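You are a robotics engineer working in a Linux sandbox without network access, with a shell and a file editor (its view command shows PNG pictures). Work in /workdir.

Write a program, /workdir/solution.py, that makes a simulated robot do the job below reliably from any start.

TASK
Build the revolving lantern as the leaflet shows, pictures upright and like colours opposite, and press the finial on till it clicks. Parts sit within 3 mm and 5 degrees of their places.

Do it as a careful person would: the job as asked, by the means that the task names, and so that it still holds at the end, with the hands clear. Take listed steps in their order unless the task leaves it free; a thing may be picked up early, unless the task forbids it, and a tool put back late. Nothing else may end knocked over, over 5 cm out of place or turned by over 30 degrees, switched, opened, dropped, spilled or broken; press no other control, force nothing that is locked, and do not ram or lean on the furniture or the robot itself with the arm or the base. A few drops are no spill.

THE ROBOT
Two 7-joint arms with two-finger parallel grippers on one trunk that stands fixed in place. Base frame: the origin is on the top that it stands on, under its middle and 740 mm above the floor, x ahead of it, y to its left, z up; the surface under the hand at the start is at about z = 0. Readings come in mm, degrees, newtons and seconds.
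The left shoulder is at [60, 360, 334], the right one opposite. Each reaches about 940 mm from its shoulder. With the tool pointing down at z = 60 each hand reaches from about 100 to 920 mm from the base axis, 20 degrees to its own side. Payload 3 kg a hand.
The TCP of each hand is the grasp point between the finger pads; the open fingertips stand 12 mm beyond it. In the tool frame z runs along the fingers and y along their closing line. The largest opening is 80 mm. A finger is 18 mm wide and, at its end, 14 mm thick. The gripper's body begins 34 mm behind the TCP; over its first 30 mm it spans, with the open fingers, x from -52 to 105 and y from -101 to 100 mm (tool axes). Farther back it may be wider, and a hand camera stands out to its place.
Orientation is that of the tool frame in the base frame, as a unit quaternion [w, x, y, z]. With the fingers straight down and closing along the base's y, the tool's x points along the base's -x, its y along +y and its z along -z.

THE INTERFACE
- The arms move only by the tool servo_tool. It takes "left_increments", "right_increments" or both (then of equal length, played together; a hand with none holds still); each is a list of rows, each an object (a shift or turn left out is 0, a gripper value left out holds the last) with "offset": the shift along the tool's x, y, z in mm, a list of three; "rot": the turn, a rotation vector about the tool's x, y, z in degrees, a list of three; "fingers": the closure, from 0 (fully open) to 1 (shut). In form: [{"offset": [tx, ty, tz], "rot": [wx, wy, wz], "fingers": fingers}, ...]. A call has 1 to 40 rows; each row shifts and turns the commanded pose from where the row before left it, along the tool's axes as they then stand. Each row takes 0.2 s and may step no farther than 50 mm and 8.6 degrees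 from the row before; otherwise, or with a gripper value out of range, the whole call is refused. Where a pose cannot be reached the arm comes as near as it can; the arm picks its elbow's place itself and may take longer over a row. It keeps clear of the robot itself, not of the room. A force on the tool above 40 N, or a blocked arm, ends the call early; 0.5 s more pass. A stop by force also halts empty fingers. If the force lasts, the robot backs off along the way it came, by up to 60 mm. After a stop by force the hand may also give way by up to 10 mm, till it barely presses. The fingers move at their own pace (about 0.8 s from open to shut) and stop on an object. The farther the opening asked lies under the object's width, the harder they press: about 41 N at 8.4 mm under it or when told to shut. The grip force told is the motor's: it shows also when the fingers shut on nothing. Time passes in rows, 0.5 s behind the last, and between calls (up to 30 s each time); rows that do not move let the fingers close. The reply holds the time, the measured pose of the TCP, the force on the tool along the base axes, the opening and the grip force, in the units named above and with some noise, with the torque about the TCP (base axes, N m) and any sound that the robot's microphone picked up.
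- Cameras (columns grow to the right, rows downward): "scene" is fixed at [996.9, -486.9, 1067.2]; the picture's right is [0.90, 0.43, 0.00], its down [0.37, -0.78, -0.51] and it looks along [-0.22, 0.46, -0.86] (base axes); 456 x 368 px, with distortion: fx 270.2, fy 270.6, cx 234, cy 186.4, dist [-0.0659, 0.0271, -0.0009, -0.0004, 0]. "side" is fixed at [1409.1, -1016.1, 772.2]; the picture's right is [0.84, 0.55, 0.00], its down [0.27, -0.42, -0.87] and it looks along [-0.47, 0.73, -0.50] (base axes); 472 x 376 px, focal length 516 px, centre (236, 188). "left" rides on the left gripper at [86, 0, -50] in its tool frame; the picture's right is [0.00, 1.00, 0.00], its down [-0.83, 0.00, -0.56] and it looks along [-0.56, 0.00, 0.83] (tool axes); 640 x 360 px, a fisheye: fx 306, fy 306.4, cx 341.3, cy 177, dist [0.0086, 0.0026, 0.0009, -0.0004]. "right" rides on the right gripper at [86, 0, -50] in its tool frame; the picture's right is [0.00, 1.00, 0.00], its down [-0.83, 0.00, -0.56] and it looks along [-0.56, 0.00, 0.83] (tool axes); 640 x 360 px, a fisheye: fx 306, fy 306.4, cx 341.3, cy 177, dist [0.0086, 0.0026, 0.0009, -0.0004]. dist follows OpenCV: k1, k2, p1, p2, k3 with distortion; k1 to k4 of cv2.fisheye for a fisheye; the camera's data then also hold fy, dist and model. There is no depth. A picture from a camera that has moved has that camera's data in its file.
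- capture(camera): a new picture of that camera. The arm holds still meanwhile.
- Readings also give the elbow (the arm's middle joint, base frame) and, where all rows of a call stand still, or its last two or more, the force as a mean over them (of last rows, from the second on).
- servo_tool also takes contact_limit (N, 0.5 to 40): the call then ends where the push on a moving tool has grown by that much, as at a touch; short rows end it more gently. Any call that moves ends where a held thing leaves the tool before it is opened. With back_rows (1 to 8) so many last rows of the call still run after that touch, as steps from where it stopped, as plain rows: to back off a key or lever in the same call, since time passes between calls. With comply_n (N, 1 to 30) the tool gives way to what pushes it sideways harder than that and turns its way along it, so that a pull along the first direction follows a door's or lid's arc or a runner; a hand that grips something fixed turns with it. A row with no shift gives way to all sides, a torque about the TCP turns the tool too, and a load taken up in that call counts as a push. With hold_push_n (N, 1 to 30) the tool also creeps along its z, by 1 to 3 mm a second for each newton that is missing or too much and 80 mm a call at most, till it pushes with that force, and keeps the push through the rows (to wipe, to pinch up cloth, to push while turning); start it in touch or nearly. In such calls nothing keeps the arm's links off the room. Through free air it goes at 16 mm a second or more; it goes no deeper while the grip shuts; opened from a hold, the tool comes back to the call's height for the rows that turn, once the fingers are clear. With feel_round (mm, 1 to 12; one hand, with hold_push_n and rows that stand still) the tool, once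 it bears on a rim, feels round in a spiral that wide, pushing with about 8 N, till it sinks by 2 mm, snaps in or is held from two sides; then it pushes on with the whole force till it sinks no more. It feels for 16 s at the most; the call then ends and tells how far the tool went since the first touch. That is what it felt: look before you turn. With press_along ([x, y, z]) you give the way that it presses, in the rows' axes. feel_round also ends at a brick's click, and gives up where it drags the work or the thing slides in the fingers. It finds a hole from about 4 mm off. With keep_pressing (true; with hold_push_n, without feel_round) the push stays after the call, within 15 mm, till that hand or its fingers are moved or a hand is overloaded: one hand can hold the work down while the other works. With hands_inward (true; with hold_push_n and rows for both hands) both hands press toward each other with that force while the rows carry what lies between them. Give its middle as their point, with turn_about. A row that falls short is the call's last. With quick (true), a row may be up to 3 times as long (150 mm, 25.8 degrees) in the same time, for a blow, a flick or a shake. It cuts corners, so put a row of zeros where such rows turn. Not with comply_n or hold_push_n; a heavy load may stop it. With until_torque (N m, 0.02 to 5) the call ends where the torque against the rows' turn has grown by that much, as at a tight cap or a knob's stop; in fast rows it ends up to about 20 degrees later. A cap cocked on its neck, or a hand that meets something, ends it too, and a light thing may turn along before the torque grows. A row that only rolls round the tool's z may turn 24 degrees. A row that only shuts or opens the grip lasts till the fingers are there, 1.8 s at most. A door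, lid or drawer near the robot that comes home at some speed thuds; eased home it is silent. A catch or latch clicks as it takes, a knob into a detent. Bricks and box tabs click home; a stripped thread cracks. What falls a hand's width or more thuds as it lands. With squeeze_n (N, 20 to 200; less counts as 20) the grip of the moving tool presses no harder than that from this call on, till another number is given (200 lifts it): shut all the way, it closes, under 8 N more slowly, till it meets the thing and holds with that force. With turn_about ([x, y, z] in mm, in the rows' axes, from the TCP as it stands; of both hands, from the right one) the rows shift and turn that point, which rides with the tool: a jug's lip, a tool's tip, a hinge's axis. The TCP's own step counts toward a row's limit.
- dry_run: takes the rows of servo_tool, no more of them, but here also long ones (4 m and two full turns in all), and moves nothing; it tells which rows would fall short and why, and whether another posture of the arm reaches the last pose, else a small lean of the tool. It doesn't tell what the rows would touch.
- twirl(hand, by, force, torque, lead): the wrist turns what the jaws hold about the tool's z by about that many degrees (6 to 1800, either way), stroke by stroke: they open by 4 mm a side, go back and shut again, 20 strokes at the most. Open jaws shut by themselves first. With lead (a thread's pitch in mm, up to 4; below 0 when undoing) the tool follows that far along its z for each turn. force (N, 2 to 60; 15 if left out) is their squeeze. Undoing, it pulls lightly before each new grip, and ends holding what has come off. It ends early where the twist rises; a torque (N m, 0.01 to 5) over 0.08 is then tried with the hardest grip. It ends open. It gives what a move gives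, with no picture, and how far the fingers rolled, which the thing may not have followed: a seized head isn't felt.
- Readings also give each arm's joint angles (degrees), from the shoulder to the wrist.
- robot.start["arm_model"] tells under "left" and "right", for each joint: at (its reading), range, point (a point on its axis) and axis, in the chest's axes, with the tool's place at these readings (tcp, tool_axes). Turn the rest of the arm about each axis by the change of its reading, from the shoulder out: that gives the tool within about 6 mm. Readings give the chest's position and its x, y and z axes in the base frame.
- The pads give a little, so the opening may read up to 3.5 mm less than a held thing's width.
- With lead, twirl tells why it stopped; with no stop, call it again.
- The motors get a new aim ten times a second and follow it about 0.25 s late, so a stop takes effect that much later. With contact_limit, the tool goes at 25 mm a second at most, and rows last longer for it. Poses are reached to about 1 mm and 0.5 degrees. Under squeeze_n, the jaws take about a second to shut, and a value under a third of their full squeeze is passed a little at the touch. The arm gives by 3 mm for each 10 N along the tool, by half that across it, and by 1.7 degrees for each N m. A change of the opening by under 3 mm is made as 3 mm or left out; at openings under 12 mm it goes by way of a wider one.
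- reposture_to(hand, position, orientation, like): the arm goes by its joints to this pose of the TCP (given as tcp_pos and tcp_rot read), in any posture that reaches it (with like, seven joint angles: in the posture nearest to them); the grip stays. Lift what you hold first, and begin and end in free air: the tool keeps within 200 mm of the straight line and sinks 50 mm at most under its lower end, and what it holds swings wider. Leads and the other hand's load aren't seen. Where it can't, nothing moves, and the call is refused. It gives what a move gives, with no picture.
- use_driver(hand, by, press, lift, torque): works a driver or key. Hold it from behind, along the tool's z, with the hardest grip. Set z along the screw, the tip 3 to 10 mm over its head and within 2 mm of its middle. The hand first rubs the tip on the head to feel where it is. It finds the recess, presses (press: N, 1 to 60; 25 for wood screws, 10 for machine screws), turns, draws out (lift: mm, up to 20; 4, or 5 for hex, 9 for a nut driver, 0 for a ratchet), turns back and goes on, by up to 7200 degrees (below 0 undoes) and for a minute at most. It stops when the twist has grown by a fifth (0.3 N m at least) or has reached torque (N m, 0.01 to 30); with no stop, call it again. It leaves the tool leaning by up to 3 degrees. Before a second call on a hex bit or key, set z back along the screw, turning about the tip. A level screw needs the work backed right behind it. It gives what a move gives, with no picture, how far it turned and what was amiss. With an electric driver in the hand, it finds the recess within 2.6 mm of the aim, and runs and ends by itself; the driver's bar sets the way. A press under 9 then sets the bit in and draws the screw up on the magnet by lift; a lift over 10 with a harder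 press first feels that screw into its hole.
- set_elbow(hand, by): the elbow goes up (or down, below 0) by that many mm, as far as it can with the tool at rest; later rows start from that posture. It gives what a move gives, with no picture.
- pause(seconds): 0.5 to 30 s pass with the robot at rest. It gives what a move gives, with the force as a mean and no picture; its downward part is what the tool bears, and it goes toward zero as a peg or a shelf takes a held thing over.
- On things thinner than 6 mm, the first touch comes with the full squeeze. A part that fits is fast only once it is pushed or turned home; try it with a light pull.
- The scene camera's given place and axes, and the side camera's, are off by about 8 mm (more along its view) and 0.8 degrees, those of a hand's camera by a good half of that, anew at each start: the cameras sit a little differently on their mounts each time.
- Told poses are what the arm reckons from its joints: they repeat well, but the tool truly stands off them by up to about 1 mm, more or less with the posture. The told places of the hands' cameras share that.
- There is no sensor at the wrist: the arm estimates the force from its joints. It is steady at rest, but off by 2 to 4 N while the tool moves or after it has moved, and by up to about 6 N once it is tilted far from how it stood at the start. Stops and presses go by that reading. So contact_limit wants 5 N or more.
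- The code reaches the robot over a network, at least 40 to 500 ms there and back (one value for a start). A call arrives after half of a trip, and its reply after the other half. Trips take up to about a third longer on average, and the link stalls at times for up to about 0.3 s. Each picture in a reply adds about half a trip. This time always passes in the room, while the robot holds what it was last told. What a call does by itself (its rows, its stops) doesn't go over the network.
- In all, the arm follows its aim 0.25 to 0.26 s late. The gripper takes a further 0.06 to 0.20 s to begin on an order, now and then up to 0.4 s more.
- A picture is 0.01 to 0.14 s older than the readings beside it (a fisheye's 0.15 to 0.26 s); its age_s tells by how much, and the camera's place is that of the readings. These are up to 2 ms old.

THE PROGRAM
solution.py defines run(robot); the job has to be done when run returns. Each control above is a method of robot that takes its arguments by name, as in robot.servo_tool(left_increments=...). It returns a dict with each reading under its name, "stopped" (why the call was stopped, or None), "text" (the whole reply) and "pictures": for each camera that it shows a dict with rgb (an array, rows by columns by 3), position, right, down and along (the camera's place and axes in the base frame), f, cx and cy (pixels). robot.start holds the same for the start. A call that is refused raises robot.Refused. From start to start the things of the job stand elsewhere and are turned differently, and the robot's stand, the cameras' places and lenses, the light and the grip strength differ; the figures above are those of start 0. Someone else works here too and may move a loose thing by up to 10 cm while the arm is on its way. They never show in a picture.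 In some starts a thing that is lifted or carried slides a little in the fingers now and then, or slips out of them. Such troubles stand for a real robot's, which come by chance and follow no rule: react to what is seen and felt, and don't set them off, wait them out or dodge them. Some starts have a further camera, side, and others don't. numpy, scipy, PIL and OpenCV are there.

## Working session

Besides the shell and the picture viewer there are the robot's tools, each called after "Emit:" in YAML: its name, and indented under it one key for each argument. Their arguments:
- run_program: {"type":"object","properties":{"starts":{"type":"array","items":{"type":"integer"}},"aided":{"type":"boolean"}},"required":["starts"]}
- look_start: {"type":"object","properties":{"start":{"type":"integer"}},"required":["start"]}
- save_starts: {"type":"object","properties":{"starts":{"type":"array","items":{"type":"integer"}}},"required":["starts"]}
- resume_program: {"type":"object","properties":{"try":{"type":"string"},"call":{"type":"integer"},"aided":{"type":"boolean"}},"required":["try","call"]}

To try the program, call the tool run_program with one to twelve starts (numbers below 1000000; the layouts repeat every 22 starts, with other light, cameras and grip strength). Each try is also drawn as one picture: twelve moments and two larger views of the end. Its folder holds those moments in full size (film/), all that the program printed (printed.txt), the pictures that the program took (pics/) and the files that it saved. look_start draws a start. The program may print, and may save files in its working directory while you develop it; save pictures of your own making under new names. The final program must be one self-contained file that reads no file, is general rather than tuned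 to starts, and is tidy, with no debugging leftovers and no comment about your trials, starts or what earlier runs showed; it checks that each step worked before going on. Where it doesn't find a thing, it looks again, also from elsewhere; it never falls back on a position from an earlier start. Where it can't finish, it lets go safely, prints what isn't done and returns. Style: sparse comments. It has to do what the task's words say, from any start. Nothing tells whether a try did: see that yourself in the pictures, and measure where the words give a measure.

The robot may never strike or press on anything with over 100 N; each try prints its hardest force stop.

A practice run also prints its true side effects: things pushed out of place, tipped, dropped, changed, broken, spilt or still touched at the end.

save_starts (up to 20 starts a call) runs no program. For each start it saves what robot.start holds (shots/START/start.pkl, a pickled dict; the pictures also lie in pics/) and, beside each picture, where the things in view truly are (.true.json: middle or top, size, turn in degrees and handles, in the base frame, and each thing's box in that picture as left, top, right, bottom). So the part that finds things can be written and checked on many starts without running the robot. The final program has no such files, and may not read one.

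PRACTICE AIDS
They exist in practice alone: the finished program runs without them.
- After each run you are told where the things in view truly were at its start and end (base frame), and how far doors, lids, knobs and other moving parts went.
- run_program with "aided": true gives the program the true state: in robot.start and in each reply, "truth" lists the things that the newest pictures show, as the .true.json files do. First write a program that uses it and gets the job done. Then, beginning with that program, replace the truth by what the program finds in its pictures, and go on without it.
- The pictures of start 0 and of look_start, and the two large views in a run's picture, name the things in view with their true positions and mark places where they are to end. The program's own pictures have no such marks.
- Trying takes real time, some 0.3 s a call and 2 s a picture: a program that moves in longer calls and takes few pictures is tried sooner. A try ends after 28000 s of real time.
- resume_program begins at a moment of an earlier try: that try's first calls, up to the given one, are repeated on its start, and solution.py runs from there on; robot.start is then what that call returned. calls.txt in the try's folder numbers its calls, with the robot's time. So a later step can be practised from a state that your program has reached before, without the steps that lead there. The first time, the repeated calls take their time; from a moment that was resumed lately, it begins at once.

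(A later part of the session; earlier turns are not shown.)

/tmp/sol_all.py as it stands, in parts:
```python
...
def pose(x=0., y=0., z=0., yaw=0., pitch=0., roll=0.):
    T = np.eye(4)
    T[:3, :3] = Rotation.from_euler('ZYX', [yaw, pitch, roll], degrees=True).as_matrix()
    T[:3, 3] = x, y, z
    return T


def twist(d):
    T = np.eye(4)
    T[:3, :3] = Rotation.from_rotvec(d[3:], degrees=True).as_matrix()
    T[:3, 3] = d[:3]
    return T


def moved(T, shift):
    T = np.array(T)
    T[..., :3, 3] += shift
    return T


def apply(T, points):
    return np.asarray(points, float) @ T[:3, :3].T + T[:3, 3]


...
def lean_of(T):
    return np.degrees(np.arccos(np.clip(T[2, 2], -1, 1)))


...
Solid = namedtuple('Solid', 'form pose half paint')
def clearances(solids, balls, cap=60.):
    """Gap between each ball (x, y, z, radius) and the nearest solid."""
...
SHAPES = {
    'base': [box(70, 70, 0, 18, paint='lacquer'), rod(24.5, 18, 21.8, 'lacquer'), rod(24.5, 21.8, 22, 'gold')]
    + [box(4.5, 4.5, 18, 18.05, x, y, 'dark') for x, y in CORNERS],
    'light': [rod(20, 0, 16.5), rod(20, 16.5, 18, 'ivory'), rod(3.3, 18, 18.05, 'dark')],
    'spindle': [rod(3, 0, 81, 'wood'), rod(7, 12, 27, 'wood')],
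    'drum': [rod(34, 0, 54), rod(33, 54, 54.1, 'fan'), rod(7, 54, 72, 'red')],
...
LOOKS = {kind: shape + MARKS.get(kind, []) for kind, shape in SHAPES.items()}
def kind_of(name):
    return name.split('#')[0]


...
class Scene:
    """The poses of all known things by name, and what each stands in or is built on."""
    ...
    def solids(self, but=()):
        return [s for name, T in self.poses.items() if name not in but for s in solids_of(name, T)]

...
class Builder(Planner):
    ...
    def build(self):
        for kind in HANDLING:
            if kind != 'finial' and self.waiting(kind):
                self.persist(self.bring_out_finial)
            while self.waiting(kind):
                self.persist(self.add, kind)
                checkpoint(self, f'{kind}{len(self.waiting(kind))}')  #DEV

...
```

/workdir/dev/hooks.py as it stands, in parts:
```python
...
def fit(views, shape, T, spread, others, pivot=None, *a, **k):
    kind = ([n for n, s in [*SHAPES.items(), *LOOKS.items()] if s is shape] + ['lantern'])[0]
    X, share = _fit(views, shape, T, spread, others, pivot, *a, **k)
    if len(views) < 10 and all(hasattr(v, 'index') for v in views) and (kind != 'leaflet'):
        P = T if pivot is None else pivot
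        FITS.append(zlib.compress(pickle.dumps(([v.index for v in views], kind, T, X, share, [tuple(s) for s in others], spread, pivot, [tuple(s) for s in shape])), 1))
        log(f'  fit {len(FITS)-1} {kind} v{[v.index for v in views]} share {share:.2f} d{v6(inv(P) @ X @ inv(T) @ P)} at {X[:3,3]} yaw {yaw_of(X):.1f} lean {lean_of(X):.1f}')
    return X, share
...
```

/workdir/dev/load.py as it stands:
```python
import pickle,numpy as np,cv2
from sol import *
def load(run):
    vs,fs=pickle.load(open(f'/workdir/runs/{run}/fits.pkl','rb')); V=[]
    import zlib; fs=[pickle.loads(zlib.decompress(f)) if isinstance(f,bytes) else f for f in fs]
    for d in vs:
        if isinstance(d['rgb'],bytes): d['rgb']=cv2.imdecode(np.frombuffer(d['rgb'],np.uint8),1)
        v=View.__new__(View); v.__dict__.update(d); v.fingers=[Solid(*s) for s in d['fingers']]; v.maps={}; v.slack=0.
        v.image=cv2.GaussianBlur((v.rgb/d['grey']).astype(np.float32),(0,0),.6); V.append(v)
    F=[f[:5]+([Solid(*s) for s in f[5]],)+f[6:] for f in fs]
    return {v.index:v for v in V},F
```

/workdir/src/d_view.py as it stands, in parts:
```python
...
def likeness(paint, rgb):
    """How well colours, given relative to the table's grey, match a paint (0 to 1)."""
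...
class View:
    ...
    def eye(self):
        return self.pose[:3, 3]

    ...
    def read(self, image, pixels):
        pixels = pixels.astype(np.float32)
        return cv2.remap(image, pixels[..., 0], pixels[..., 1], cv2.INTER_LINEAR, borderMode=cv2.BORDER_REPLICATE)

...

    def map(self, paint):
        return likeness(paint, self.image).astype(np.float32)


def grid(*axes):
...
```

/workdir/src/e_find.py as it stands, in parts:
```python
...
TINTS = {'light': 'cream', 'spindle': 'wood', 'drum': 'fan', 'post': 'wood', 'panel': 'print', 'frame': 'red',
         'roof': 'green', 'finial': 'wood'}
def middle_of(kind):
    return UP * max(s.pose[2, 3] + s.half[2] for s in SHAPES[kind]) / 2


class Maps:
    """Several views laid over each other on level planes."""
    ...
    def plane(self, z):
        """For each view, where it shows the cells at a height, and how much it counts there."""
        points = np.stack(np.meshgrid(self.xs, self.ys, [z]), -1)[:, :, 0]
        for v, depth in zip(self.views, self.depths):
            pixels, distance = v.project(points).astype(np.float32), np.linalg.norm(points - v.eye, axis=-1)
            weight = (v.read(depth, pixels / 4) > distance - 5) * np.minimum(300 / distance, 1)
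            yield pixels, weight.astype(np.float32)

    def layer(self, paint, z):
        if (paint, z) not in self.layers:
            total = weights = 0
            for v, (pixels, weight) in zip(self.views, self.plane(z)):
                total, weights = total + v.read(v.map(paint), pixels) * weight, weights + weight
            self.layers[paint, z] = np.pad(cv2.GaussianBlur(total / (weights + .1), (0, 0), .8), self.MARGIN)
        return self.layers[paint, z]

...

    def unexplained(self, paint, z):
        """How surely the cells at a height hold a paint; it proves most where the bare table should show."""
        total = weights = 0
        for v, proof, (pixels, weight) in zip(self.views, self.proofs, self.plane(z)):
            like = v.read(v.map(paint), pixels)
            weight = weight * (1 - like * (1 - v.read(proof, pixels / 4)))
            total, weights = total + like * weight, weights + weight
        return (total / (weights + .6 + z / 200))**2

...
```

```bash
cd /workdir/dev; sed -n 1406,1460p ../runs/059_start89/log.txt | grep -v -E "pause|^  view" | cut -c1-170; echo; sed -n 1418,1456p ../runs/059_start75/log.txt | grep -v -E "pause|^  view" | cut -c1-170; sed -n 1760,1800p ../runs/059_start86/log.txt | grep -v -E "pause|^  view" | cut -c1-170
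```

```text
JOB frame right 0 0.92 tilt 0
  [527 1045.5] servo r  p[ 678.2 -117.4  298.1] F[-0.2 -1.   1.9] M[-0.23 -0.11  0.1 ] g52.0  
ROUTE left 25 2
  [528 1047.2] repos l  p[740.5  78.9 214.7] F[ 0.4 -0.3 -1.7] M[-0.18  0.17 -0.17] g15.0  
  [529 1049.3] repos l  p[716.9 238.7 319.4] F[ 0.7  0.6 -1.1] M[-0.25  0.3  -0.04] g15.0  
  [530 1051.5] repos l  p[636.5 374.8 396.5] F[ 0.3 -0.6 -0.4] M[-0.13  0.09 -0.11] g15.0  
  [531 1053.6] repos l  p[519.8 470.4 439.6] F[ 0.9  0.9 -1. ] M[-0.13  0.13 -0.16] g15.0  
ROUTE right 25 1
  [532 1056.4] repos r  p[ 765.9 -285.   194.7] F[0.1 0.  2.8] M[-0.36 -0.11  0.21] g52.0  
  [533 1058.5] repos r  p[ 789.1 -472.1   79. ] F[ 0.1 -0.6  2.5] M[-0.06 -0.01  0.24] g52.0  
  fit 716 frame v[120] share 0.96 d[ 0.15  0.4   0.16 -0.04  0.24 -0.04] at [ 812.64 -423.71    7.01] yaw 64.6 lean 5.7
  [536 1062.5] servo r  p[ 788.8 -470.9   47.7] F[-1.5 -1.3  2.8] M[ 0.06 -0.17  0.16] g52.0  
  [537 1065.1] servo r {'contact_limit': 8} p[ 788.8 -471.4   23.7] F[ 0.  -2.4  3. ] M[ 0.22 -0.25  0.43] g52.0 stopped in row 6 (right hand): the force on the tool chan
TROUBLE the frame could not be reached
  [538 1066.5] servo r  p[ 787.6 -471.2   23.6] F[ 0.  -1.4  3. ] M[ 0.08 -0.22  0.31] g64.1  
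  [539 1068.8] servo r  p[ 787.4 -471.2   73.6] F[-0.1  0.7  2.1] M[-0.18 -0.18  0.1 ] g64.0  
ROUTE right 25 1
  [542 1073.5] repos r  p[ 790.  -429.7  339.6] F[-1.6 -0.4 -0.7] M[-0.14 -0.14  0.23] g64.0  
ROUTE right 25 1
  [545 1077.7] repos r  p[ 761.7 -455.   354.4] F[-0.2 -0.1  1.5] M[-0.11 -0.08  0.24] g64.0  
  [546 1079.8] repos r  p[ 720.2 -480.   379.5] F[-0.2 -1.4  1.7] M[ 0.14 -0.15  0.18] g64.0  
  fit 717 frame v[121, 122, 123] share 0.14 d[2.05 5.79 0.75 1.15 2.35 0.91] at [723.43  20.6  128.53] yaw 90.9 lean 2.6
  fit 718 frame v[121, 122, 123] share 0.91 d[ 2.51  1.99 -4.86 -5.75 -0.78  0.19] at [ 813.9  -422.59    7.14] yaw 65.2 lean 5.8
  fit 719 frame v[121, 122, 123] share 0.91 d[ 2.54  2.03  7.01 -5.73 -0.83  0.19] at [ 813.88 -422.55    7.01] yaw 65.2 lean 5.8
PLANS [('frame', 'r', 0, 0.84)]
JOB frame right 0 0.84 tilt 0
  [549 1085.3] servo r  p[ 720.1 -480.3  379.7] F[ 0.  -1.2  1.1] M[ 0.11 -0.18  0.2 ] g52.0  
ROUTE right 25 1
  [550 1088.1] repos r  p[ 759.8 -481.1  283.2] F[-0.7 -1.5  2.6] M[ 0.08 -0.26  0.13] g52.0  
  [551 1090.1] repos r  p[ 783.5 -477.8  181.6] F[-0.1 -2.1  0.5] M[0.07 0.02 0.18] g52.0  
  [552 1092.1] repos r  p[ 790.  -471.1   80.2] F[ 0.2 -1.3  1.1] M[0.17 0.   0.3 ] g52.0  
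  fit 720 frame v[124] share 0.98 d[-1.69 -1.46  0.03  0.09  0.04 -0.04] at [ 814.5  -424.73    7.29] yaw 65.2 lean 5.7
  [555 1095.7] servo r  p[ 791.2 -472.4   48.3] F[-1.1  0.1  2.3] M[ 0.01 -0.13  0.26] g52.0  
  [556 1097.8] servo r {'contact_limit': 8} p[ 790.7 -472.4   19.2] F[-1.8 -1.4  2.8] M[ 0.05 -0.3   0.44] g52.0  
  [557 1099.3] servo r  p[ 790.7 -472.5   19.6] F[-1.1 -1.5  1.8] M[ 0.04 -0.1   0.38] g33.4  
  [558 1101.2] servo r  p[ 790.5 -472.9   45. ] F[-0.9 -2.4  0.4] M[ 0.03 -0.21  0.16] g33.4  
  [559 1102.8] servo r  p[ 789.9 -472.9   79.4] F[-0.3 -1.1  1.8] M[-0.07 -0.09  0.14] g33.4  
ROUTE right 25 3
  [560 1105.1] repos r  p[ 801.3 -464.8  130.2] F[-0.6 -1.3 -0.1] M[ 0.02 -0.21  0.27] g33.4  
  [561 1107.1] repos r  p[727.7 -33.2 231.1] F[ 0.5 -2.   0.9] M[0.03 0.01 0.2 ] g33.4  
  [562 1108.3] repos r  p[728.9 -34.5 183. ] F[ 0.5 -1.9  0. ] M[ 0.12 -0.1   0.16] g33.4  
NOTE witness 0.44 [ 82.69 308.61 116.29]
ROUTE left 25 1
  [563 1134.1] repos l  p[719.6 340.3 365.8] F[-0.2  0.1 -0.6] M[-0.18  0.   -0.07] g15.0  
  [564 1136.1] repos l  p[837.8 178.6 218.3] F[ 0.2 -1.6 -0.2] M[-0.04  0.01 -0.13] g15.0  

JOB panel#1 left 2 0.88 tilt 20
  [537 988.3] servo l  p[647.1  -6.1 161.1] F[-1.1 -0.2  2. ] M[-0.01 -0.18 -0.04] g15.0  
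ROUTE right 25 2
  [538 990.1] repos r  p[ 458.5 -119.4  328.8] F[-0.7  1.4 -2.1] M[-0.04  0.1  -0.05] g25.9  
  [539 992.1] repos r  p[ 518.4 -206.1  423. ] F[-0.5  0.2 -2.8] M[ 0.18 -0.07 -0.09] g25.9  
  [540 994.8] repos r  p[ 520.  -469.7  440.2] F[ 0.1  2.9 -1.8] M[-0.13  0.08 -0.15] g25.9  
ROUTE left 25 2
  [541 996.3] repos l  p[659.1   2.4 211.6] F[-0.7 -0.6  1.3] M[ 0.06 -0.2   0.02] g15.0  
  [542 998.6] repos l  p[818.2 426.9 170.1] F[-1.4  0.   2.6] M[ 0.06 -0.17  0.13] g15.0  
  fit 727 panel stand v[124] share 0.89 d[-0.52 -1.86 -0.   -0.    0.    0.12] at [801.71 424.92  -0.  ] yaw 93.9 lean 0.0
  fit 728 panel stand v[124] share 0.89 d[-0.3  -1.9  -0.   -0.    0.    6.09] at [801.71 424.94  -0.  ] yaw 93.9 lean 0.0
  fit 729 panel stand v[124] share 0.89 d[-0.72 -1.78 -0.   -0.    0.   -5.85] at [801.7  424.91  -0.  ] yaw 93.9 lean 0.0
  fit 730 panel stand v[124] share 0.89 d[-0.52  2.14 -0.   -0.    0.    0.12] at [801.72 424.92  -0.  ] yaw 93.9 lean 0.0
  fit 731 panel stand v[124] share 0.89 d[-0.51 -5.85 -0.   -0.    0.    0.13] at [801.7  424.92  -0.  ] yaw 93.9 lean 0.0
  fit 732 panel v[124] share 0.02 d[ 0.01  0.03 -0.   -0.3   0.    0.02] at [820.14 426.19   8.  ] yaw 93.9 lean 0.3
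  fit 733 panel v[124] share 0.87 d[-0.91 -0.59  0.   -2.37 -0.    0.05] at [820.82 425.31   8.03] yaw 94.0 lean 4.9
  fit 734 panel v[124] share 0.04 d[ 0.01  0.11 -0.   -0.96  0.    0.08] at [820.06 426.18   8.  ] yaw 94.0 lean 1.5
  fit 735 panel v[124] share 0.90 d[-0.83 -0.72 -0.    0.07 -0.    0.04] at [820.94 425.4    8.06] yaw 93.9 lean 4.9
  fit 736 panel v[124] share 0.00 d[0. 0. 0. 0. 0. 0.] at [820.17 426.18   8.  ] yaw 93.9 lean 5.0
  fit 737 panel v[124] share 0.03 d[-0.    0.04  0.   -0.43 -0.    0.01] at [824.12 426.44   8.  ] yaw 93.9 lean 0.4
  fit 738 panel v[124] share 0.04 d[ 0.03  0.03 -0.   -0.56  0.    0.02] at [824.12 426.48   8.  ] yaw 93.9 lean 3.1
  fit 739 panel v[124] share 0.00 d[ 0.  0. -0.  0. -0. -0.] at [824.16 426.45   8.  ] yaw 93.9 lean 2.5
  fit 740 panel v[124] share 0.89 d[ 0.11  1.07  0.   -1.17 -0.   -0.04] at [823.09 426.49   7.91] yaw 93.9 lean 6.2
  fit 741 panel v[124] share 0.00 d[0. 0. 0. 0. 0. 0.] at [824.16 426.45   8.  ] yaw 93.9 lean 5.0
  fit 742 panel v[124] share 0.66 d[-0.15  0.15 -0.   -2.35 -0.    0.05] at [816.03 425.74   8.  ] yaw 94.0 lean 2.3
  fit 743 panel v[124] share 0.63 d[-1.14 -0.14  0.    0.01 -0.    0.03] at [816.39 424.78   8.01] yaw 93.9 lean 2.5
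  fit 744 panel v[124] share 0.09 d[ 0.03 -0.09 -0.   -0.02  0.   -0.06] at [816.26 425.94   8.  ] yaw 93.8 lean 2.5
  fit 745 panel v[124] share 0.67 d[-0.21 -0.3  -0.    2.41 -0.    0.06] at [816.49 425.71   8.03] yaw 94.0 lean 2.6
  fit 746 panel v[124] share 0.09 d[-0.01  0.16 -0.   -2.27 -0.    0.1 ] at [816.02 425.88   8.01] yaw 94.0 lean 2.7
  [545 1003.0] servo l  p[812.4 424.7 137.8] F[-0.4  0.1  2.3] M[-0.06 -0.04  0.1 ] g15.0  
  [546 1004.8] servo l {'contact_limit': 8} p[812.9 424.7 130.4] F[-0.4  0.   3.7] M[ 0.06 -0.09  0.08] g15.0 stopped in row 4 (left hand): the force on the tool changed 
  [547 1006.0] servo l  p[812.9 424.7 130.4] F[-0.6  0.   3.3] M[ 0.08 -0.1   0.08] g29.0  
TROUBLE the panel could not be reached
  [548 1007.3] servo l  p[812.9 424.6 130.4] F[-0.5 -0.1  3. ] M[ 0.07 -0.11  0.09] g41.0  
  [549 1009.6] servo l  p[812.5 424.4 180.4] F[0.  0.6 1.6] M[ 0.02 -0.09 -0.09] g41.0  
JOB roof right 0 0.95 tilt 10
  [662 1300.8] servo r  p[686.   13.3 185.7] F[-1.  -3.4  0.8] M[ 0.21  0.01 -0.15] g45.5  
ROUTE left 25 2
  [663 1302.8] repos l  p[515.1  52.6 256.1] F[-0.8  1.8 -3. ] M[-0.13 -0.15  0.04] g15.2  
  [664 1305.0] repos l  p[571.8 139.3 318.6] F[-1.4  1.1 -1.8] M[ 0.03 -0.19  0.14] g15.2  
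  [665 1307.5] repos l  p[581.1 290.  382.2] F[ 0.6  0.6 -0.9] M[ 0.04 -0.01  0.05] g15.2  
  [666 1309.7] repos l  p[519.8 470.6 440.5] F[ 0.4 -0.5 -2.2] M[0.26 0.02 0.  ] g15.2  
ROUTE right 25 2
  [667 1311.2] repos r  p[697.9  23.5 237.8] F[-0.7 -3.2  0.3] M[ 0.36 -0.14 -0.03] g45.5  
  [668 1313.0] repos r  p[ 754.4 -189.8  109.8] F[-0.9 -0.4  1.1] M[ 0.06 -0.1  -0.03] g45.5  
  fit 899 roof v[153] share 0.68 d[ 0.03 -0.22 -0.   -0.   -0.    0.01] at [ 754.09 -188.08   -0.  ] yaw 5.4 lean 0.0
  [671 1316.8] servo r  p[ 754.3 -188.1   78.9] F[-1.8 -2.1  3.1] M[ 0.21 -0.27 -0.27] g45.5  
  [672 1319.0] servo r {'contact_limit': 8} p[ 754.2 -187.8   49.8] F[-1.1 -1.8  2.9] M[ 0.13 -0.04  0.03] g45.5  
  [673 1320.6] servo r  p[ 754.1 -187.7   49.7] F[ 0.1 -1.1  1.5] M[ 0.08 -0.1   0.03] g25.5  
  [674 1322.7] servo r  p[ 754.1 -187.8   74.7] F[ 0.1 -2.   1.2] M[ 0.28 -0.05 -0.04] g0.0 stopped in row 5 (right hand): the held thing left the tool; the commanded  
TROUBLE the roof slipped out of the fingers
  [675 1324.1] servo r  p[ 754.1 -187.8   74.5] F[ 0.5 -2.4  1.7] M[ 0.34 -0.01 -0.02] g11.8  
  [676 1326.5] servo r  p[ 754.1 -187.4  124.3] F[ 0.1 -2.7  1.7] M[ 0.31 -0.12 -0.15] g11.8  
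ROUTE right 25 1
  [679 1330.7] repos r  p[ 781.1 -150.1  228.9] F[-2.4 -1.2  1.1] M[ 0.27 -0.25 -0.07] g11.8  
  [680 1332.6] repos r  p[ 790.5 -110.4  339.9] F[-0.3 -3.9  1.5] M[ 0.36 -0.06  0.07] g11.8  
ROUTE right 25 1
  [683 1337.2] repos r  p[ 777.5 -130.   347.3] F[-0.3 -3.6  1.5] M[0.38 0.11 0.06] g11.8  
  [684 1339.6] repos r  p[ 760.9 -148.9  356.3] F[ 0.3 -1.8  2.3] M[ 0.25 -0.09 -0.2 ] g11.8  
  [685 1342.0] repos r  p[ 743.3 -167.1  365.5] F[ 0.3 -4.1  1.9] M[0.46 0.   0.01] g11.8  
  [686 1344.3] repos r  p[ 723.  -184.1  376.9] F[-1.  -1.2  2.8] M[ 0.17 -0.07 -0.12] g11.8  
  [687 1346.6] repos r  p[ 699.8 -200.   390.5] F[ 1.5 -1.9  3.1] M[ 0.15 -0.02 -0.16] g11.8  
  fit 900 roof v[154, 155, 156] share 0.03 d[-6.22  4.02 -0.   -0.   -0.    0.32] at [735.72   6.81 131.85] yaw 90.3 lean 0.0
  fit 901 roof v[154, 155, 156] share 0.76 d[ 0.45 -0.26 -0.    0.   -0.    0.91] at [ 754.41 -186.41   -0.  ] yaw 5.9 lean 0.0
PLANS [('roof', 'r', 0, 0.89)]
JOB roof right 0 0.89 tilt 10
  [690 1351.5] servo r  p[ 699.9 -200.   390.3] F[ 1.5 -2.   3.1] M[ 0.14 -0.02 -0.17] g45.9  
ROUTE right 25 1
```

```bash
cd /workdir/dev; cat t51.py x9.py; cat x9a.py x9b.py; python - <<'E'
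import pickle,glob
for r in sorted(glob.glob('/workdir/runs/05[678]_*')):
    try: D=pickle.load(open(r+'/drops.pkl','rb'))
    except Exception as e: print(r,e); continue
    print(r[-11:],[(d['name'],d['views'][0]) for d in D])
print(D[0]['truth'], D[0]['all'][:2] if isinstance(D[0]['all'],list) else D[0]['all'])
E
```

```text
from cpb import *
from load import load
from fv import draw
from meas import sheet
import time
run,tag,name=sys.argv[1:4]; near=eval(sys.argv[4]); V,F=load(run); views=[V[int(a)] for a in sys.argv[5:]]
b=builder(run,tag); sc=b.scene; kind=kind_of(name)
t=time.time(); others=sc.solids([name])
maps=Maps(views,others+b.clutter,(max(near[0]-200,480),min(near[0]+200,960)),(near[1]-200,near[1]+200))
found=maps.find_fallen(kind,12); print(time.time()-t); res=[]
for s,T in found:
    c=middle_of(kind); X,sh=fit(views,LOOKS[kind],T,[4,4,4,5,5,5],others,moved(T,T[:3,:3]@c)); res.append((sh,X))
    print(round(s,2),apply(T,c).round(),T[:3,2].round(2),'->',round(sh,2),apply(X,c).round(1),X[:3,2].round(2),X[:3,1].round(2))
print(time.time()-t)
X=max(res,key=lambda r:r[0])[1]
sheet([draw(v,kind,X,others,3) for v in views],W=1600)
DROPS=[]
WORD={'light':'light','spindle':'spindle','drum':'drum','post':'grooved','panel':'lantern panel','frame':'top frame','roof':'roof','finial':'finial'}
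def drop(b,hand,goal,rnd):
    arm,load=b.arms[hand],b.loads[hand]
    balls=np.vstack([arm.hand_balls(b.gap(hand)),cover(solids_of(load.name,load.in_hand))])
    solids=b.obstacles()+b.bulk(OTHER[hand],b.joints(OTHER[hand]))
    legs=route(arm,b.joints(hand),goal,balls,solids,25) or route(arm,b.joints(hand),goal,balls,solids,8)
    L=np.array([np.abs(p-q).max() for p,q in zip(legs,legs[1:])]); at=rnd.uniform()*L.sum()
    for p,q,l in zip(legs,legs[1:],L):
        q=p+(q-p)*min(1,at/l)
        for x in np.linspace(p,q,int(np.abs(q-p).max())+2)[1:]: b.swing(hand,x)
        at-=l
        if at<=0: break
    b.scene.poses[load.name],b.loads[hand]=b.held(hand),None
    b.fingers(hand,HANDLING[kind_of(load.name)].opening); b.call('pause',seconds=2)
def collect(b,name,hand):
    last=b.scene.poses[name][:3,3]; truth={}; cap=b.robot.capture
    def capture(**k):
        r=cap(**k)
        for t in r.get('truth') or []: truth[t['name'],tuple(np.round(np.array(t['centre'])/5))]=t
        return r
    class R:
        def __getattr__(s,k): return capture if k=='capture' else getattr(real,k)
    real=b.robot; b.robot=R()
    def remoteness(lookout):
        eye = apply(inv(b.arms[lookout[0]].frames(lookout[1])[0, 7] @ CAMERA), last)
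        return np.linalg.norm(eye)**3 / eye[2]**2
    P=b.scene.poses.pop(name)
    b.nudge(hand, np.clip(260 - b.tool(hand)[2, 3], 0, 50) * UP, 40, gap=80)
    views=[b.look(hand)]
    for hand,q in sorted([(h, b.posture(h, *v)) for h in HANDS for v in SURVEY], key=remoteness)[:6]:
        b.approach(hand,q); views.append(b.look(hand))
    b.robot=real; kind=kind_of(name)
    known=[apply(T,middle_of(kind)) for n,T in b.scene.poses.items() if kind_of(n)==kind]
    ts=[t for t in truth.values() if WORD[kind] in t['name'] and all(np.linalg.norm(k-t['centre'])>12 for k in known) and not any(np.linalg.norm(np.array(t['centre'])-d['truth'][0]['centre'])<6 for d in DROPS if d['truth'])]
    DROPS.append(dict(name=name,last=last,views=[v.index for v in views],truth=ts,poses=dict(b.scene.poses),carriers=dict(b.scene.carriers),clutter=[tuple(c) for c in b.clutter],all=list(truth.values())))
    pickle.dump(DROPS,open('drops.pkl','wb'))
    print(name,'from',last.round(),'->',[(t['centre'],t.get('tilt'),t.get('foot_top_z')) for t in ts])
    others=b.scene.solids()
    maps=Maps(views,others+b.clutter,(max(last[0]-200,480),min(last[0]+200,960)),(last[1]-200,last[1]+200))
    for s,T in maps.find_fallen(kind,30):
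        if ts and np.linalg.norm(apply(T,middle_of(kind))-ts[0]['centre'])<15:
            b.scene.poses[name+'#x']=fit(views,LOOKS[kind],T,[4,4,4,5,5,5],others,T@pose(*middle_of(kind)))[0]; break
def run(robot):
    b=Builder(robot); rnd=np.random.default_rng(int(abs(robot.start['left_tcp_pos'][0])*10+abs(robot.start['right_tcp_pos'][1])*10))
    try:
        b.begin()
        mode=MODE
        for kind in mode[0]:
            while b.waiting(kind): b.persist(b.add,kind)
        for kind in mode[1]:
            try:
                ghosts={n:b.scene.poses.pop(n) for n in list(b.scene.poses) if n.endswith('x')}
                b.scene.straighten(); h=HANDLING[kind]; names=b.waiting(kind)
                b.scene.poses.update({n:T for n,T in ghosts.items()})
                name=names[rnd.integers(len(names))]; sc=b.scene.copy()
                if h.support not in sc.poses or sc.carriers.get(h.support,'base')!='base' or (h.support!='base' and h.support not in sc.carriers):
                    sc.poses[h.support]=sc.poses['base']@pose(z={'light':18,'frame':128,'roof':132}[h.support])
                plan=max(b.plans(name,[sc.poses[name]],sc,b.seatings(kind,sc))[0],key=lambda p:p.score*rnd.uniform(.5,1))
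                if not plan.score: print(name,'no plan'); continue
                b.pick(plan.grasp); hand=plan.grasp.hand
                drop(b,hand,b.posture(hand,MEETING,-90,0,0) if kind=='spindle' else plan.start,rnd); collect(b,name,hand)
            except Failed as e:
                print(kind,e)
                for hand in HANDS: b.loads[hand]=None; b.fingers(hand,80); b.nudge(hand,30*UP)
    except Exception: print(traceback.format_exc()[-600:])
    finally: dump()
MODE=(('light','spindle','drum','post'),('panel','panel','panel','panel','roof','frame'))
MODE=((),('light','post','post','drum','post','post','finial'))
/056_start1 [('panel#3', 87), ('panel#2', 95), ('panel#1', 103), ('panel#0', 111), ('roof', 119), ('frame', 127)]
056_start11 [('panel#2', 89), ('roof', 97), ('frame', 105)]
056_start15 [('panel#2', 79), ('panel#1', 87), ('panel#3', 95), ('panel#0', 103), ('roof', 111), ('frame', 119)]
/056_start9 [('panel#0', 91), ('panel#1', 99), ('frame', 108)]
057_start12 [('spindle', 13)]
057_start17 [('spindle', 13)]
/057_start2 [('spindle', 13), ('light', 21), ('drum', 29)]
057_start20 [('spindle', 13)]
/057_start4 [('spindle', 13)]
/057_start6 [('spindle', 13)]
058_start12 [('light', 13), ('post#1', 21), ('drum', 30), ('post#2', 38), ('post#3', 46)]
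058_start20 [('post#3', 13), ('post#1', 21), ('drum', 29), ('post#2', 37)]
/058_start4 [('light', 13), ('post#2', 21), ('post#1', 29), ('drum', 37), ('post#0', 45), ('post#3', 53)]
/058_start6 [('light', 13), ('post#1', 21), ('drum', 29), ('post#0', 37)]
[{'name': 'lantern light', 'centre': [799.0, -29.0, 9.0], 'size': [40.0, 40.0, 18.0], 'yaw': 35.0, 'tilt': 0, 'foot_top_z': [0.0, 18.0]}] [{'name': 'lantern base', 'centre': [654.0, 48.0, 11.0], 'size': [140.0, 140.0, 22.0], 'yaw': 61.0, 'tilt': 0, 'foot_top_z': [0.0, 22.0]}, {'name': 'lantern light', 'centre': [799.0, -29.0, 9.0], 'size': [40.0, 40.0, 18.0], 'yaw': 35.0, 'tilt': 0, 'foot_top_z': [0.0, 18.0]}]
```

```bash
cd /workdir/dev; python - <<'E'
import re
s=open('/workdir/src/e_find.py').read()
i=s.index('    def unexplained(')
s=s[:i]+'''    def unexplained(self, paint, heights):
        """How surely each cell (x, y, z) holds a paint; it proves most where the bare table should show."""
        likes, space = [likeness(paint, v.image).astype(np.float32) for v in self.views], []
        for z in heights:
            total = weights = 0
            for v, like, proof, (pixels, weight) in zip(self.views, likes, self.proofs, self.plane(z)):
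                like = v.read(like, pixels)
                weight = weight * (1 - like * (1 - v.read(proof, pixels / 4)))
                total, weights = total + like * weight, weights + weight
            space.append((total / (weights + .6 + z / 200)).T**2)
        return np.pad(np.stack(space, -1), 1)

    def find_fallen(self, kind, count=8):
        """The best poses for a part at any slant, as (score, pose): random ones are bred to fill its paint."""
        space, middle = self.unexplained(TINTS[kind], range(0, 160, self.CELL)), middle_of(kind)
        corner, random = np.array([self.xs[0], self.ys[0], 0]) - self.CELL, np.random.default_rng(0)
        cells = np.argwhere(space > .02)
        space[tuple(cells.T)] *= clearances(self.solids, np.c_[corner + self.CELL * cells, np.ones(len(cells))], 2) > 0
        points = middle + random.uniform(-85, 85, (200000, 3))
        gaps = clearances([s for s in SHAPES[kind] if s.paint], np.c_[points, np.zeros(len(points))])
        inside = random.permutation(points[np.argsort(gaps)[:max(40, (gaps < 0).sum())]])
        probes = np.vstack([inside[:40], points[(gaps > 7) & (gaps < 10)][:40]]) - middle

        def scores(R, t):
            at = np.rint((probes @ R.as_matrix().transpose(0, 2, 1) + t[:, None] - corner) / self.CELL).astype(int)
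            return space[tuple(np.clip(at, 0, np.array(space.shape) - 1).T)].T @ np.repeat([1, -.8], 40) / 40

        if not space.any():
            return []
        odds = space[tuple(cells.T)].astype(float)**2 + 1e-9
        t = corner + self.CELL * random.choice(cells, 200 * 300, p=odds / odds.sum()).astype(float)
        R = Rotation.from_quat(random.normal(size=(len(t), 4)))
        best = np.argsort(-np.concatenate([scores(R[k], t[k]) for k in np.split(np.arange(len(t)), 20)]))[:200]
        R, t = R[best], t[best]
        for spread in np.geomspace(8, .7, 16):
            each, jitter = np.repeat(np.arange(len(t)), 30), random.normal(0, spread, (len(t) * 30, 6))
            jitter[::30] = 0
            R, t = Rotation.from_rotvec(1.3 * jitter[:, 3:], degrees=True) * R[each], t[each] + jitter[:, :3]
            values = scores(R, t).reshape(-1, 30)
            best = 30 * np.arange(len(values)) + values.argmax(1)
            R, t = R[best], t[best]
        found = []
        for k in np.argsort(-values.max(1)):
            T = twist(np.r_[t[k], R[k].as_rotvec(degrees=True)]) @ moved(np.eye(4), -middle)
            if all(np.abs(apply(T - other, [middle, 2 * middle])).max() > 7 for _, other in found):
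                found.append((values[k].max(), T))
        return found[:count]
'''
s=s.replace('''                total, weights = total + v.read(v.map(paint), pixels) * weight, weights + weight
''','''                like = v.read(likeness(paint, v.image).astype(np.float32), pixels)
                total, weights = total + like * weight, weights + weight
''')
open('/workdir/src/e_find.py','w').write(s)
s=open('/workdir/src/d_view.py').read()
s=s.replace('''
    def map(self, paint):
        return likeness(paint, self.image).astype(np.float32)
''','')
open('/workdir/src/d_view.py','w').write(s)
E
cat > t56.py <<'E'
import build,sys
build.load()
from load import *
from fv import draw
from meas import sheet
import time,glob
np.set_printoptions(precision=2,suppress=True,linewidth=200)
def cases(kinds):
    for r in sorted(glob.glob('/workdir/runs/05[678]_*')):
        D=[d for d in pickle.load(open(r+'/drops.pkl','rb')) if kind_of(d['name']) in kinds]
        if D: V,F=load(r.split('/')[-1])
        for d in D:
            sc=Scene(); sc.poses=dict(d['poses']); sc.carriers=dict(d['carriers'])
            yield r[-11:],d,sc,[V[i] for i in d['views']]
if __name__=='__main__':
  for r,d,sc,views in cases(sys.argv[1].split(',')):
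    kind=kind_of(d['name']); last=d['last']; others=sc.solids(); c=middle_of(kind)
    print(r,d['name'],last.round(),[(t['centre'],t['tilt']) for t in d['truth']])
    for n in map(int,sys.argv[2:]):
        t=time.time()
        maps=Maps(views[:n],others+[Solid(*x) for x in d['clutter']],(max(last[0]-220,480),min(last[0]+220,960)),(last[1]-220,last[1]+220))
        res=[]
        for s,T in maps.find_fallen(kind):
            X,sh=fit(views[:n],LOOKS[kind],T,[4,4,4,5,5,5],others,T@pose(*c)); res.append((s*sh,s,sh,X))
        res.sort(key=lambda x:-x[0])
        def err(X): return min([np.linalg.norm(apply(X,c)-t['centre']) for t in d['truth']],default=999)
        far=[x for x in res if np.linalg.norm(apply(x[3]-res[0][3],c))>15][:1]
        print('   ',n,f'{time.time()-t:.0f}s',' | '.join(f'{v:.2f}={s:.2f}x{sh:.2f} err {err(X):.0f} lean {lean_of(X):.0f}' for v,s,sh,X in res[:2]+far),flush=True)
E
export OMP_NUM_THREADS=1 OPENBLAS_NUM_THREADS=1; python t56.py post 3 7 > /tmp/a.txt 2>&1 & sleep 1; python t56.py spindle,light,drum 3 7 > /tmp/b.txt 2>&1; wait; cat /tmp/a.txt /tmp/b.txt
```

```text
058_start12 post#1 [731. 187. 163.] [([731.0, 187.0, 84.0], 0)]
    3 7s 0.26=0.26x1.00 err 60 lean 90 | 0.26=0.26x1.00 err 60 lean 89
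    7 11s 0.34=0.39x0.86 err 72 lean 94 | 0.32=0.38x0.84 err 60 lean 90 | 0.32=0.38x0.84 err 60 lean 90
058_start12 post#2 [648.  59. 136.] [([654.0, 185.0, 16.0], 96), ([651.0, 135.0, 22.0], 76)]
    3 6s 0.36=0.52x0.69 err 2 lean 82 | 0.32=0.53x0.62 err 11 lean 97 | 0.27=0.52x0.52 err 14 lean 114
    7 7s 0.44=0.62x0.70 err 3 lean 101 | 0.43=0.62x0.71 err 3 lean 101 | 0.31=0.60x0.52 err 25 lean 101
058_start12 post#3 [711. 151. 157.] [([762.0, 168.0, 73.0], 18), ([644.0, 132.0, 21.0], 77), ([728.0, 141.0, 26.0], 90)]
    3 4s 0.33=0.51x0.64 err 3 lean 104 | 0.33=0.51x0.64 err 6 lean 109 | 0.24=0.50x0.47 err 22 lean 99
    7 10s 0.42=0.59x0.72 err 3 lean 81 | 0.40=0.60x0.67 err 2 lean 99 | 0.22=0.60x0.37 err 20 lean 98
058_start20 post#3 [723. 116. 141.] [([655.0, 174.0, 20.0], 99)]
    3 6s 0.21=0.41x0.51 err 32 lean 152 | 0.16=0.45x0.36 err 39 lean 21 | 0.15=0.44x0.34 err 49 lean 20
    7 10s 0.40=0.48x0.82 err 3 lean 80 | 0.39=0.47x0.84 err 3 lean 99
058_start20 post#1 [761. 205. 158.] [([718.0, 160.0, 73.0], 17), ([651.0, 245.0, 11.0], 90)]
    3 7s 0.18=0.38x0.46 err 39 lean 150 | 0.16=0.40x0.41 err 66 lean 19 | 0.16=0.40x0.41 err 66 lean 19
    7 9s 0.33=0.44x0.76 err 1 lean 91 | 0.28=0.45x0.61 err 36 lean 85 | 0.28=0.45x0.61 err 36 lean 85
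058_start20 post#2 [787. 130.  93.] [([651.0, 245.0, 11.0], 90), ([788.0, 129.0, 66.0], 1), ([787.0, 130.0, 66.0], 0)]
    3 4s 0.30=0.44x0.69 err 2 lean 1 | 0.30=0.43x0.69 err 2 lean 179
    7 8s 0.35=0.57x0.62 err 4 lean 179 | 0.32=0.55x0.58 err 1 lean 2
/058_start4 post#2 [632. -54.  61.] [([632.0, -52.0, 84.0], 1), ([632.0, -53.0, 84.0], 0)]
    3 6s 0.22=0.28x0.81 err 1 lean 1 | 0.22=0.28x0.79 err 1 lean 179
    7 12s 0.36=0.47x0.77 err 1 lean 179 | 0.36=0.46x0.78 err 1 lean 179
/058_start4 post#1 [739. 165.  94.] [([740.0, 164.0, 73.0], 0)]
    3 7s 0.26=0.26x1.00 err 51 lean 91 | 0.25=0.25x1.00 err 61 lean 91 | 0.25=0.25x1.00 err 61 lean 91
    7 12s 0.33=0.37x0.91 err 53 lean 93 | 0.31=0.38x0.82 err 56 lean 88 | 0.27=0.38x0.71 err 60 lean 95
/058_start4 post#0 [590. -32. 147.] [([526.0, 14.0, 28.0], 95)]
    3 4s 0.15=0.24x0.60 err 4 lean 95 | 0.11=0.24x0.44 err 10 lean 94 | 0.08=0.25x0.33 err 245 lean 141
    7 9s 0.26=0.38x0.70 err 1 lean 95 | 0.25=0.37x0.68 err 4 lean 93
/058_start4 post#3 [699.   5. 150.] [([735.0, 128.0, 67.0], 36), ([671.0, -76.0, 8.0], 90)]
    3 7s 0.45=0.56x0.80 err 3 lean 88 | 0.44=0.57x0.77 err 4 lean 92
    7 11s 0.54=0.70x0.78 err 2 lean 91 | 0.53=0.68x0.77 err 2 lean 89
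/058_start6 post#1 [683. 192. 163.] [([679.0, 277.0, 8.0], 90)]
    3 7s 0.38=0.46x0.83 err 2 lean 90 | 0.37=0.43x0.87 err 1 lean 89 | 0.13=0.43x0.31 err 40 lean 91
    7 12s 0.50=0.60x0.83 err 1 lean 92 | 0.49=0.60x0.82 err 1 lean 89
/058_start6 post#0 [740. 242. 118.] [([640.0, 217.0, 16.0], 95)]
    3 5s 0.18=0.42x0.44 err 146 lean 161 | 0.14=0.41x0.35 err 145 lean 161 | 0.12=0.40x0.29 err 128 lean 19
    7 10s 0.41=0.53x0.78 err 1 lean 95 | 0.36=0.53x0.68 err 28 lean 84 | 0.36=0.53x0.68 err 28 lean 84
057_start12 spindle [762. 119.  92.] [([762.0, 121.0, 59.0], 0)]
    3 6s 0.19=0.24x0.81 err 51 lean 83 | 0.18=0.23x0.78 err 48 lean 92 | 0.17=0.24x0.69 err 12 lean 20
    7 10s 0.33=0.37x0.89 err 49 lean 91 | 0.30=0.36x0.84 err 50 lean 91 | 0.27=0.35x0.77 err 62 lean 91
057_start17 spindle [639.  27. 284.] [([646.0, 165.0, 7.0], 92)]
    3 5s 0.30=0.40x0.77 err 1 lean 88 | 0.30=0.41x0.73 err 3 lean 93 | 0.15=0.35x0.42 err 42 lean 93
    7 8s 0.41=0.60x0.69 err 1 lean 90 | 0.34=0.48x0.70 err 2 lean 92 | 0.22=0.50x0.43 err 42 lean 92
/057_start2 spindle [523. -17. 393.] [([525.0, 134.0, 41.0], 157)]
    3 3s 0.18=0.18x1.00 err 178 lean 95 | 0.17=0.18x0.94 err 189 lean 92 | 0.17=0.18x0.94 err 189 lean 92
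    7 8s 0.28=0.29x0.96 err 167 lean 91 | 0.28=0.29x0.97 err 169 lean 92 | 0.21=0.27x0.80 err 216 lean 98
/057_start2 light [763. -53.  53.] [([836.0, -52.0, 9.0], 180)]
    3 6s 0.04=0.10x0.47 err 133 lean 104 | 0.02=0.06x0.28 err 130 lean 108
    7 9s 0.02=0.09x0.22 err 132 lean 83 | 0.02=0.10x0.20 err 136 lean 87 | 0.02=0.09x0.17 err 119 lean 102
/057_start2 drum [873.  48.  71.] [([871.0, 46.0, 36.0], 0)]
    3 4s 0.07=0.54x0.14 err 46 lean 69 | 0.06=0.52x0.11 err 64 lean 37 | 0.06=0.52x0.11 err 64 lean 37
    7 7s 0.17=0.57x0.30 err 28 lean 45 | 0.15=0.55x0.27 err 28 lean 44 | 0.10=0.56x0.18 err 4 lean 36
057_start20 spindle [679.  96. 203.] [([629.0, 148.0, 7.0], 91)]
    3 5s 0.32=0.46x0.70 err 2 lean 91 | 0.32=0.45x0.71 err 3 lean 93 | 0.17=0.37x0.45 err 35 lean 58
    7 8s 0.38=0.56x0.67 err 3 lean 92 | 0.35=0.52x0.68 err 2 lean 93 | 0.21=0.46x0.46 err 42 lean 89
/057_start4 spindle [687.  87. 159.] [([694.0, 185.0, 6.0], 95)]
    3 5s 0.38=0.55x0.69 err 2 lean 100 | 0.34=0.51x0.67 err 2 lean 98 | 0.20=0.44x0.45 err 30 lean 16
    7 11s 0.47=0.67x0.70 err 1 lean 100 | 0.44=0.63x0.70 err 2 lean 99 | 0.22=0.54x0.41 err 39 lean 65
/057_start6 spindle [653.  66. 247.] [([556.0, 206.0, 7.0], 91)]
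    3 6s 0.33=0.39x0.86 err 5 lean 103 | 0.32=0.38x0.82 err 1 lean 96 | 0.26=0.38x0.70 err 39 lean 16
    7 11s 0.41=0.52x0.79 err 3 lean 94 | 0.39=0.52x0.75 err 3 lean 95 | 0.19=0.44x0.43 err 40 lean 69
058_start12 light [839. 211. 106.] [([856.0, 215.0, 9.0], 0)]
    3 5s 0.48=0.51x0.95 err 1 lean 3 | 0.32=0.50x0.65 err 4 lean 33
    7 8s 0.51=0.63x0.81 err 0 lean 4 | 0.46=0.57x0.80 err 1 lean 7 | 0.00=0.59x0.00 err 17 lean 168
058_start12 drum [643. -19. 132.] [([670.0, -20.0, 56.0], 4)]
    3 4s 0.03=0.49x0.07 err 211 lean 21 | 0.03=0.48x0.07 err 204 lean 55 | 0.03=0.48x0.07 err 204 lean 55
    7 7s 0.10=0.59x0.17 err 214 lean 30 | 0.10=0.61x0.16 err 223 lean 63 | 0.05=0.59x0.08 err 229 lean 60
058_start20 drum [844.  89.  72.] [([842.0, 92.0, 36.0], 0)]
    3 6s 0.10=0.53x0.19 err 59 lean 68 | 0.08=0.53x0.15 err 64 lean 64 | 0.08=0.53x0.15 err 64 lean 64
    7 11s 0.16=0.56x0.29 err 51 lean 145 | 0.04=0.57x0.07 err 34 lean 32 | 0.04=0.57x0.07 err 34 lean 32
/058_start4 light [774.  -2.  57.] [([766.0, -19.0, 19.0], 96)]
    3 6s 0.18=0.28x0.65 err 5 lean 100 | 0.12=0.25x0.47 err 5 lean 99 | 0.09=0.28x0.32 err 15 lean 81
    7 10s 0.16=0.28x0.58 err 5 lean 99 | 0.13=0.24x0.54 err 5 lean 92 | 0.07=0.28x0.24 err 15 lean 82
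/058_start4 drum [718.   7. 148.] [([685.0, 43.0, 38.0], 83)]
    3 5s 0.04=0.52x0.08 err 172 lean 5 | 0.03=0.51x0.06 err 201 lean 74 | 0.03=0.51x0.06 err 201 lean 74
    7 7s 0.10=0.64x0.16 err 181 lean 34 | 0.08=0.65x0.13 err 176 lean 33 | 0.05=0.64x0.08 err 195 lean 43
/058_start6 light [782.   7.  47.] [([799.0, -29.0, 9.0], 0)]
    3 4s 0.42=0.49x0.85 err 1 lean 5 | 0.32=0.51x0.63 err 2 lean 21 | 0.29=0.50x0.58 err 15 lean 118
    7 9s 0.43=0.57x0.75 err 1 lean 2 | 0.37=0.56x0.66 err 1 lean 9 | 0.31=0.52x0.60 err 16 lean 117
/058_start6 drum [757. 135. 104.] [([735.0, 128.0, 36.0], 0)]
    3 6s 0.15=0.53x0.28 err 46 lean 9 | 0.09=0.52x0.17 err 51 lean 19 | 0.09=0.52x0.17 err 51 lean 19
    7 12s 0.23=0.57x0.40 err 51 lean 133 | 0.15=0.57x0.26 err 49 lean 129 | 0.07=0.57x0.13 err 3 lean 46
```

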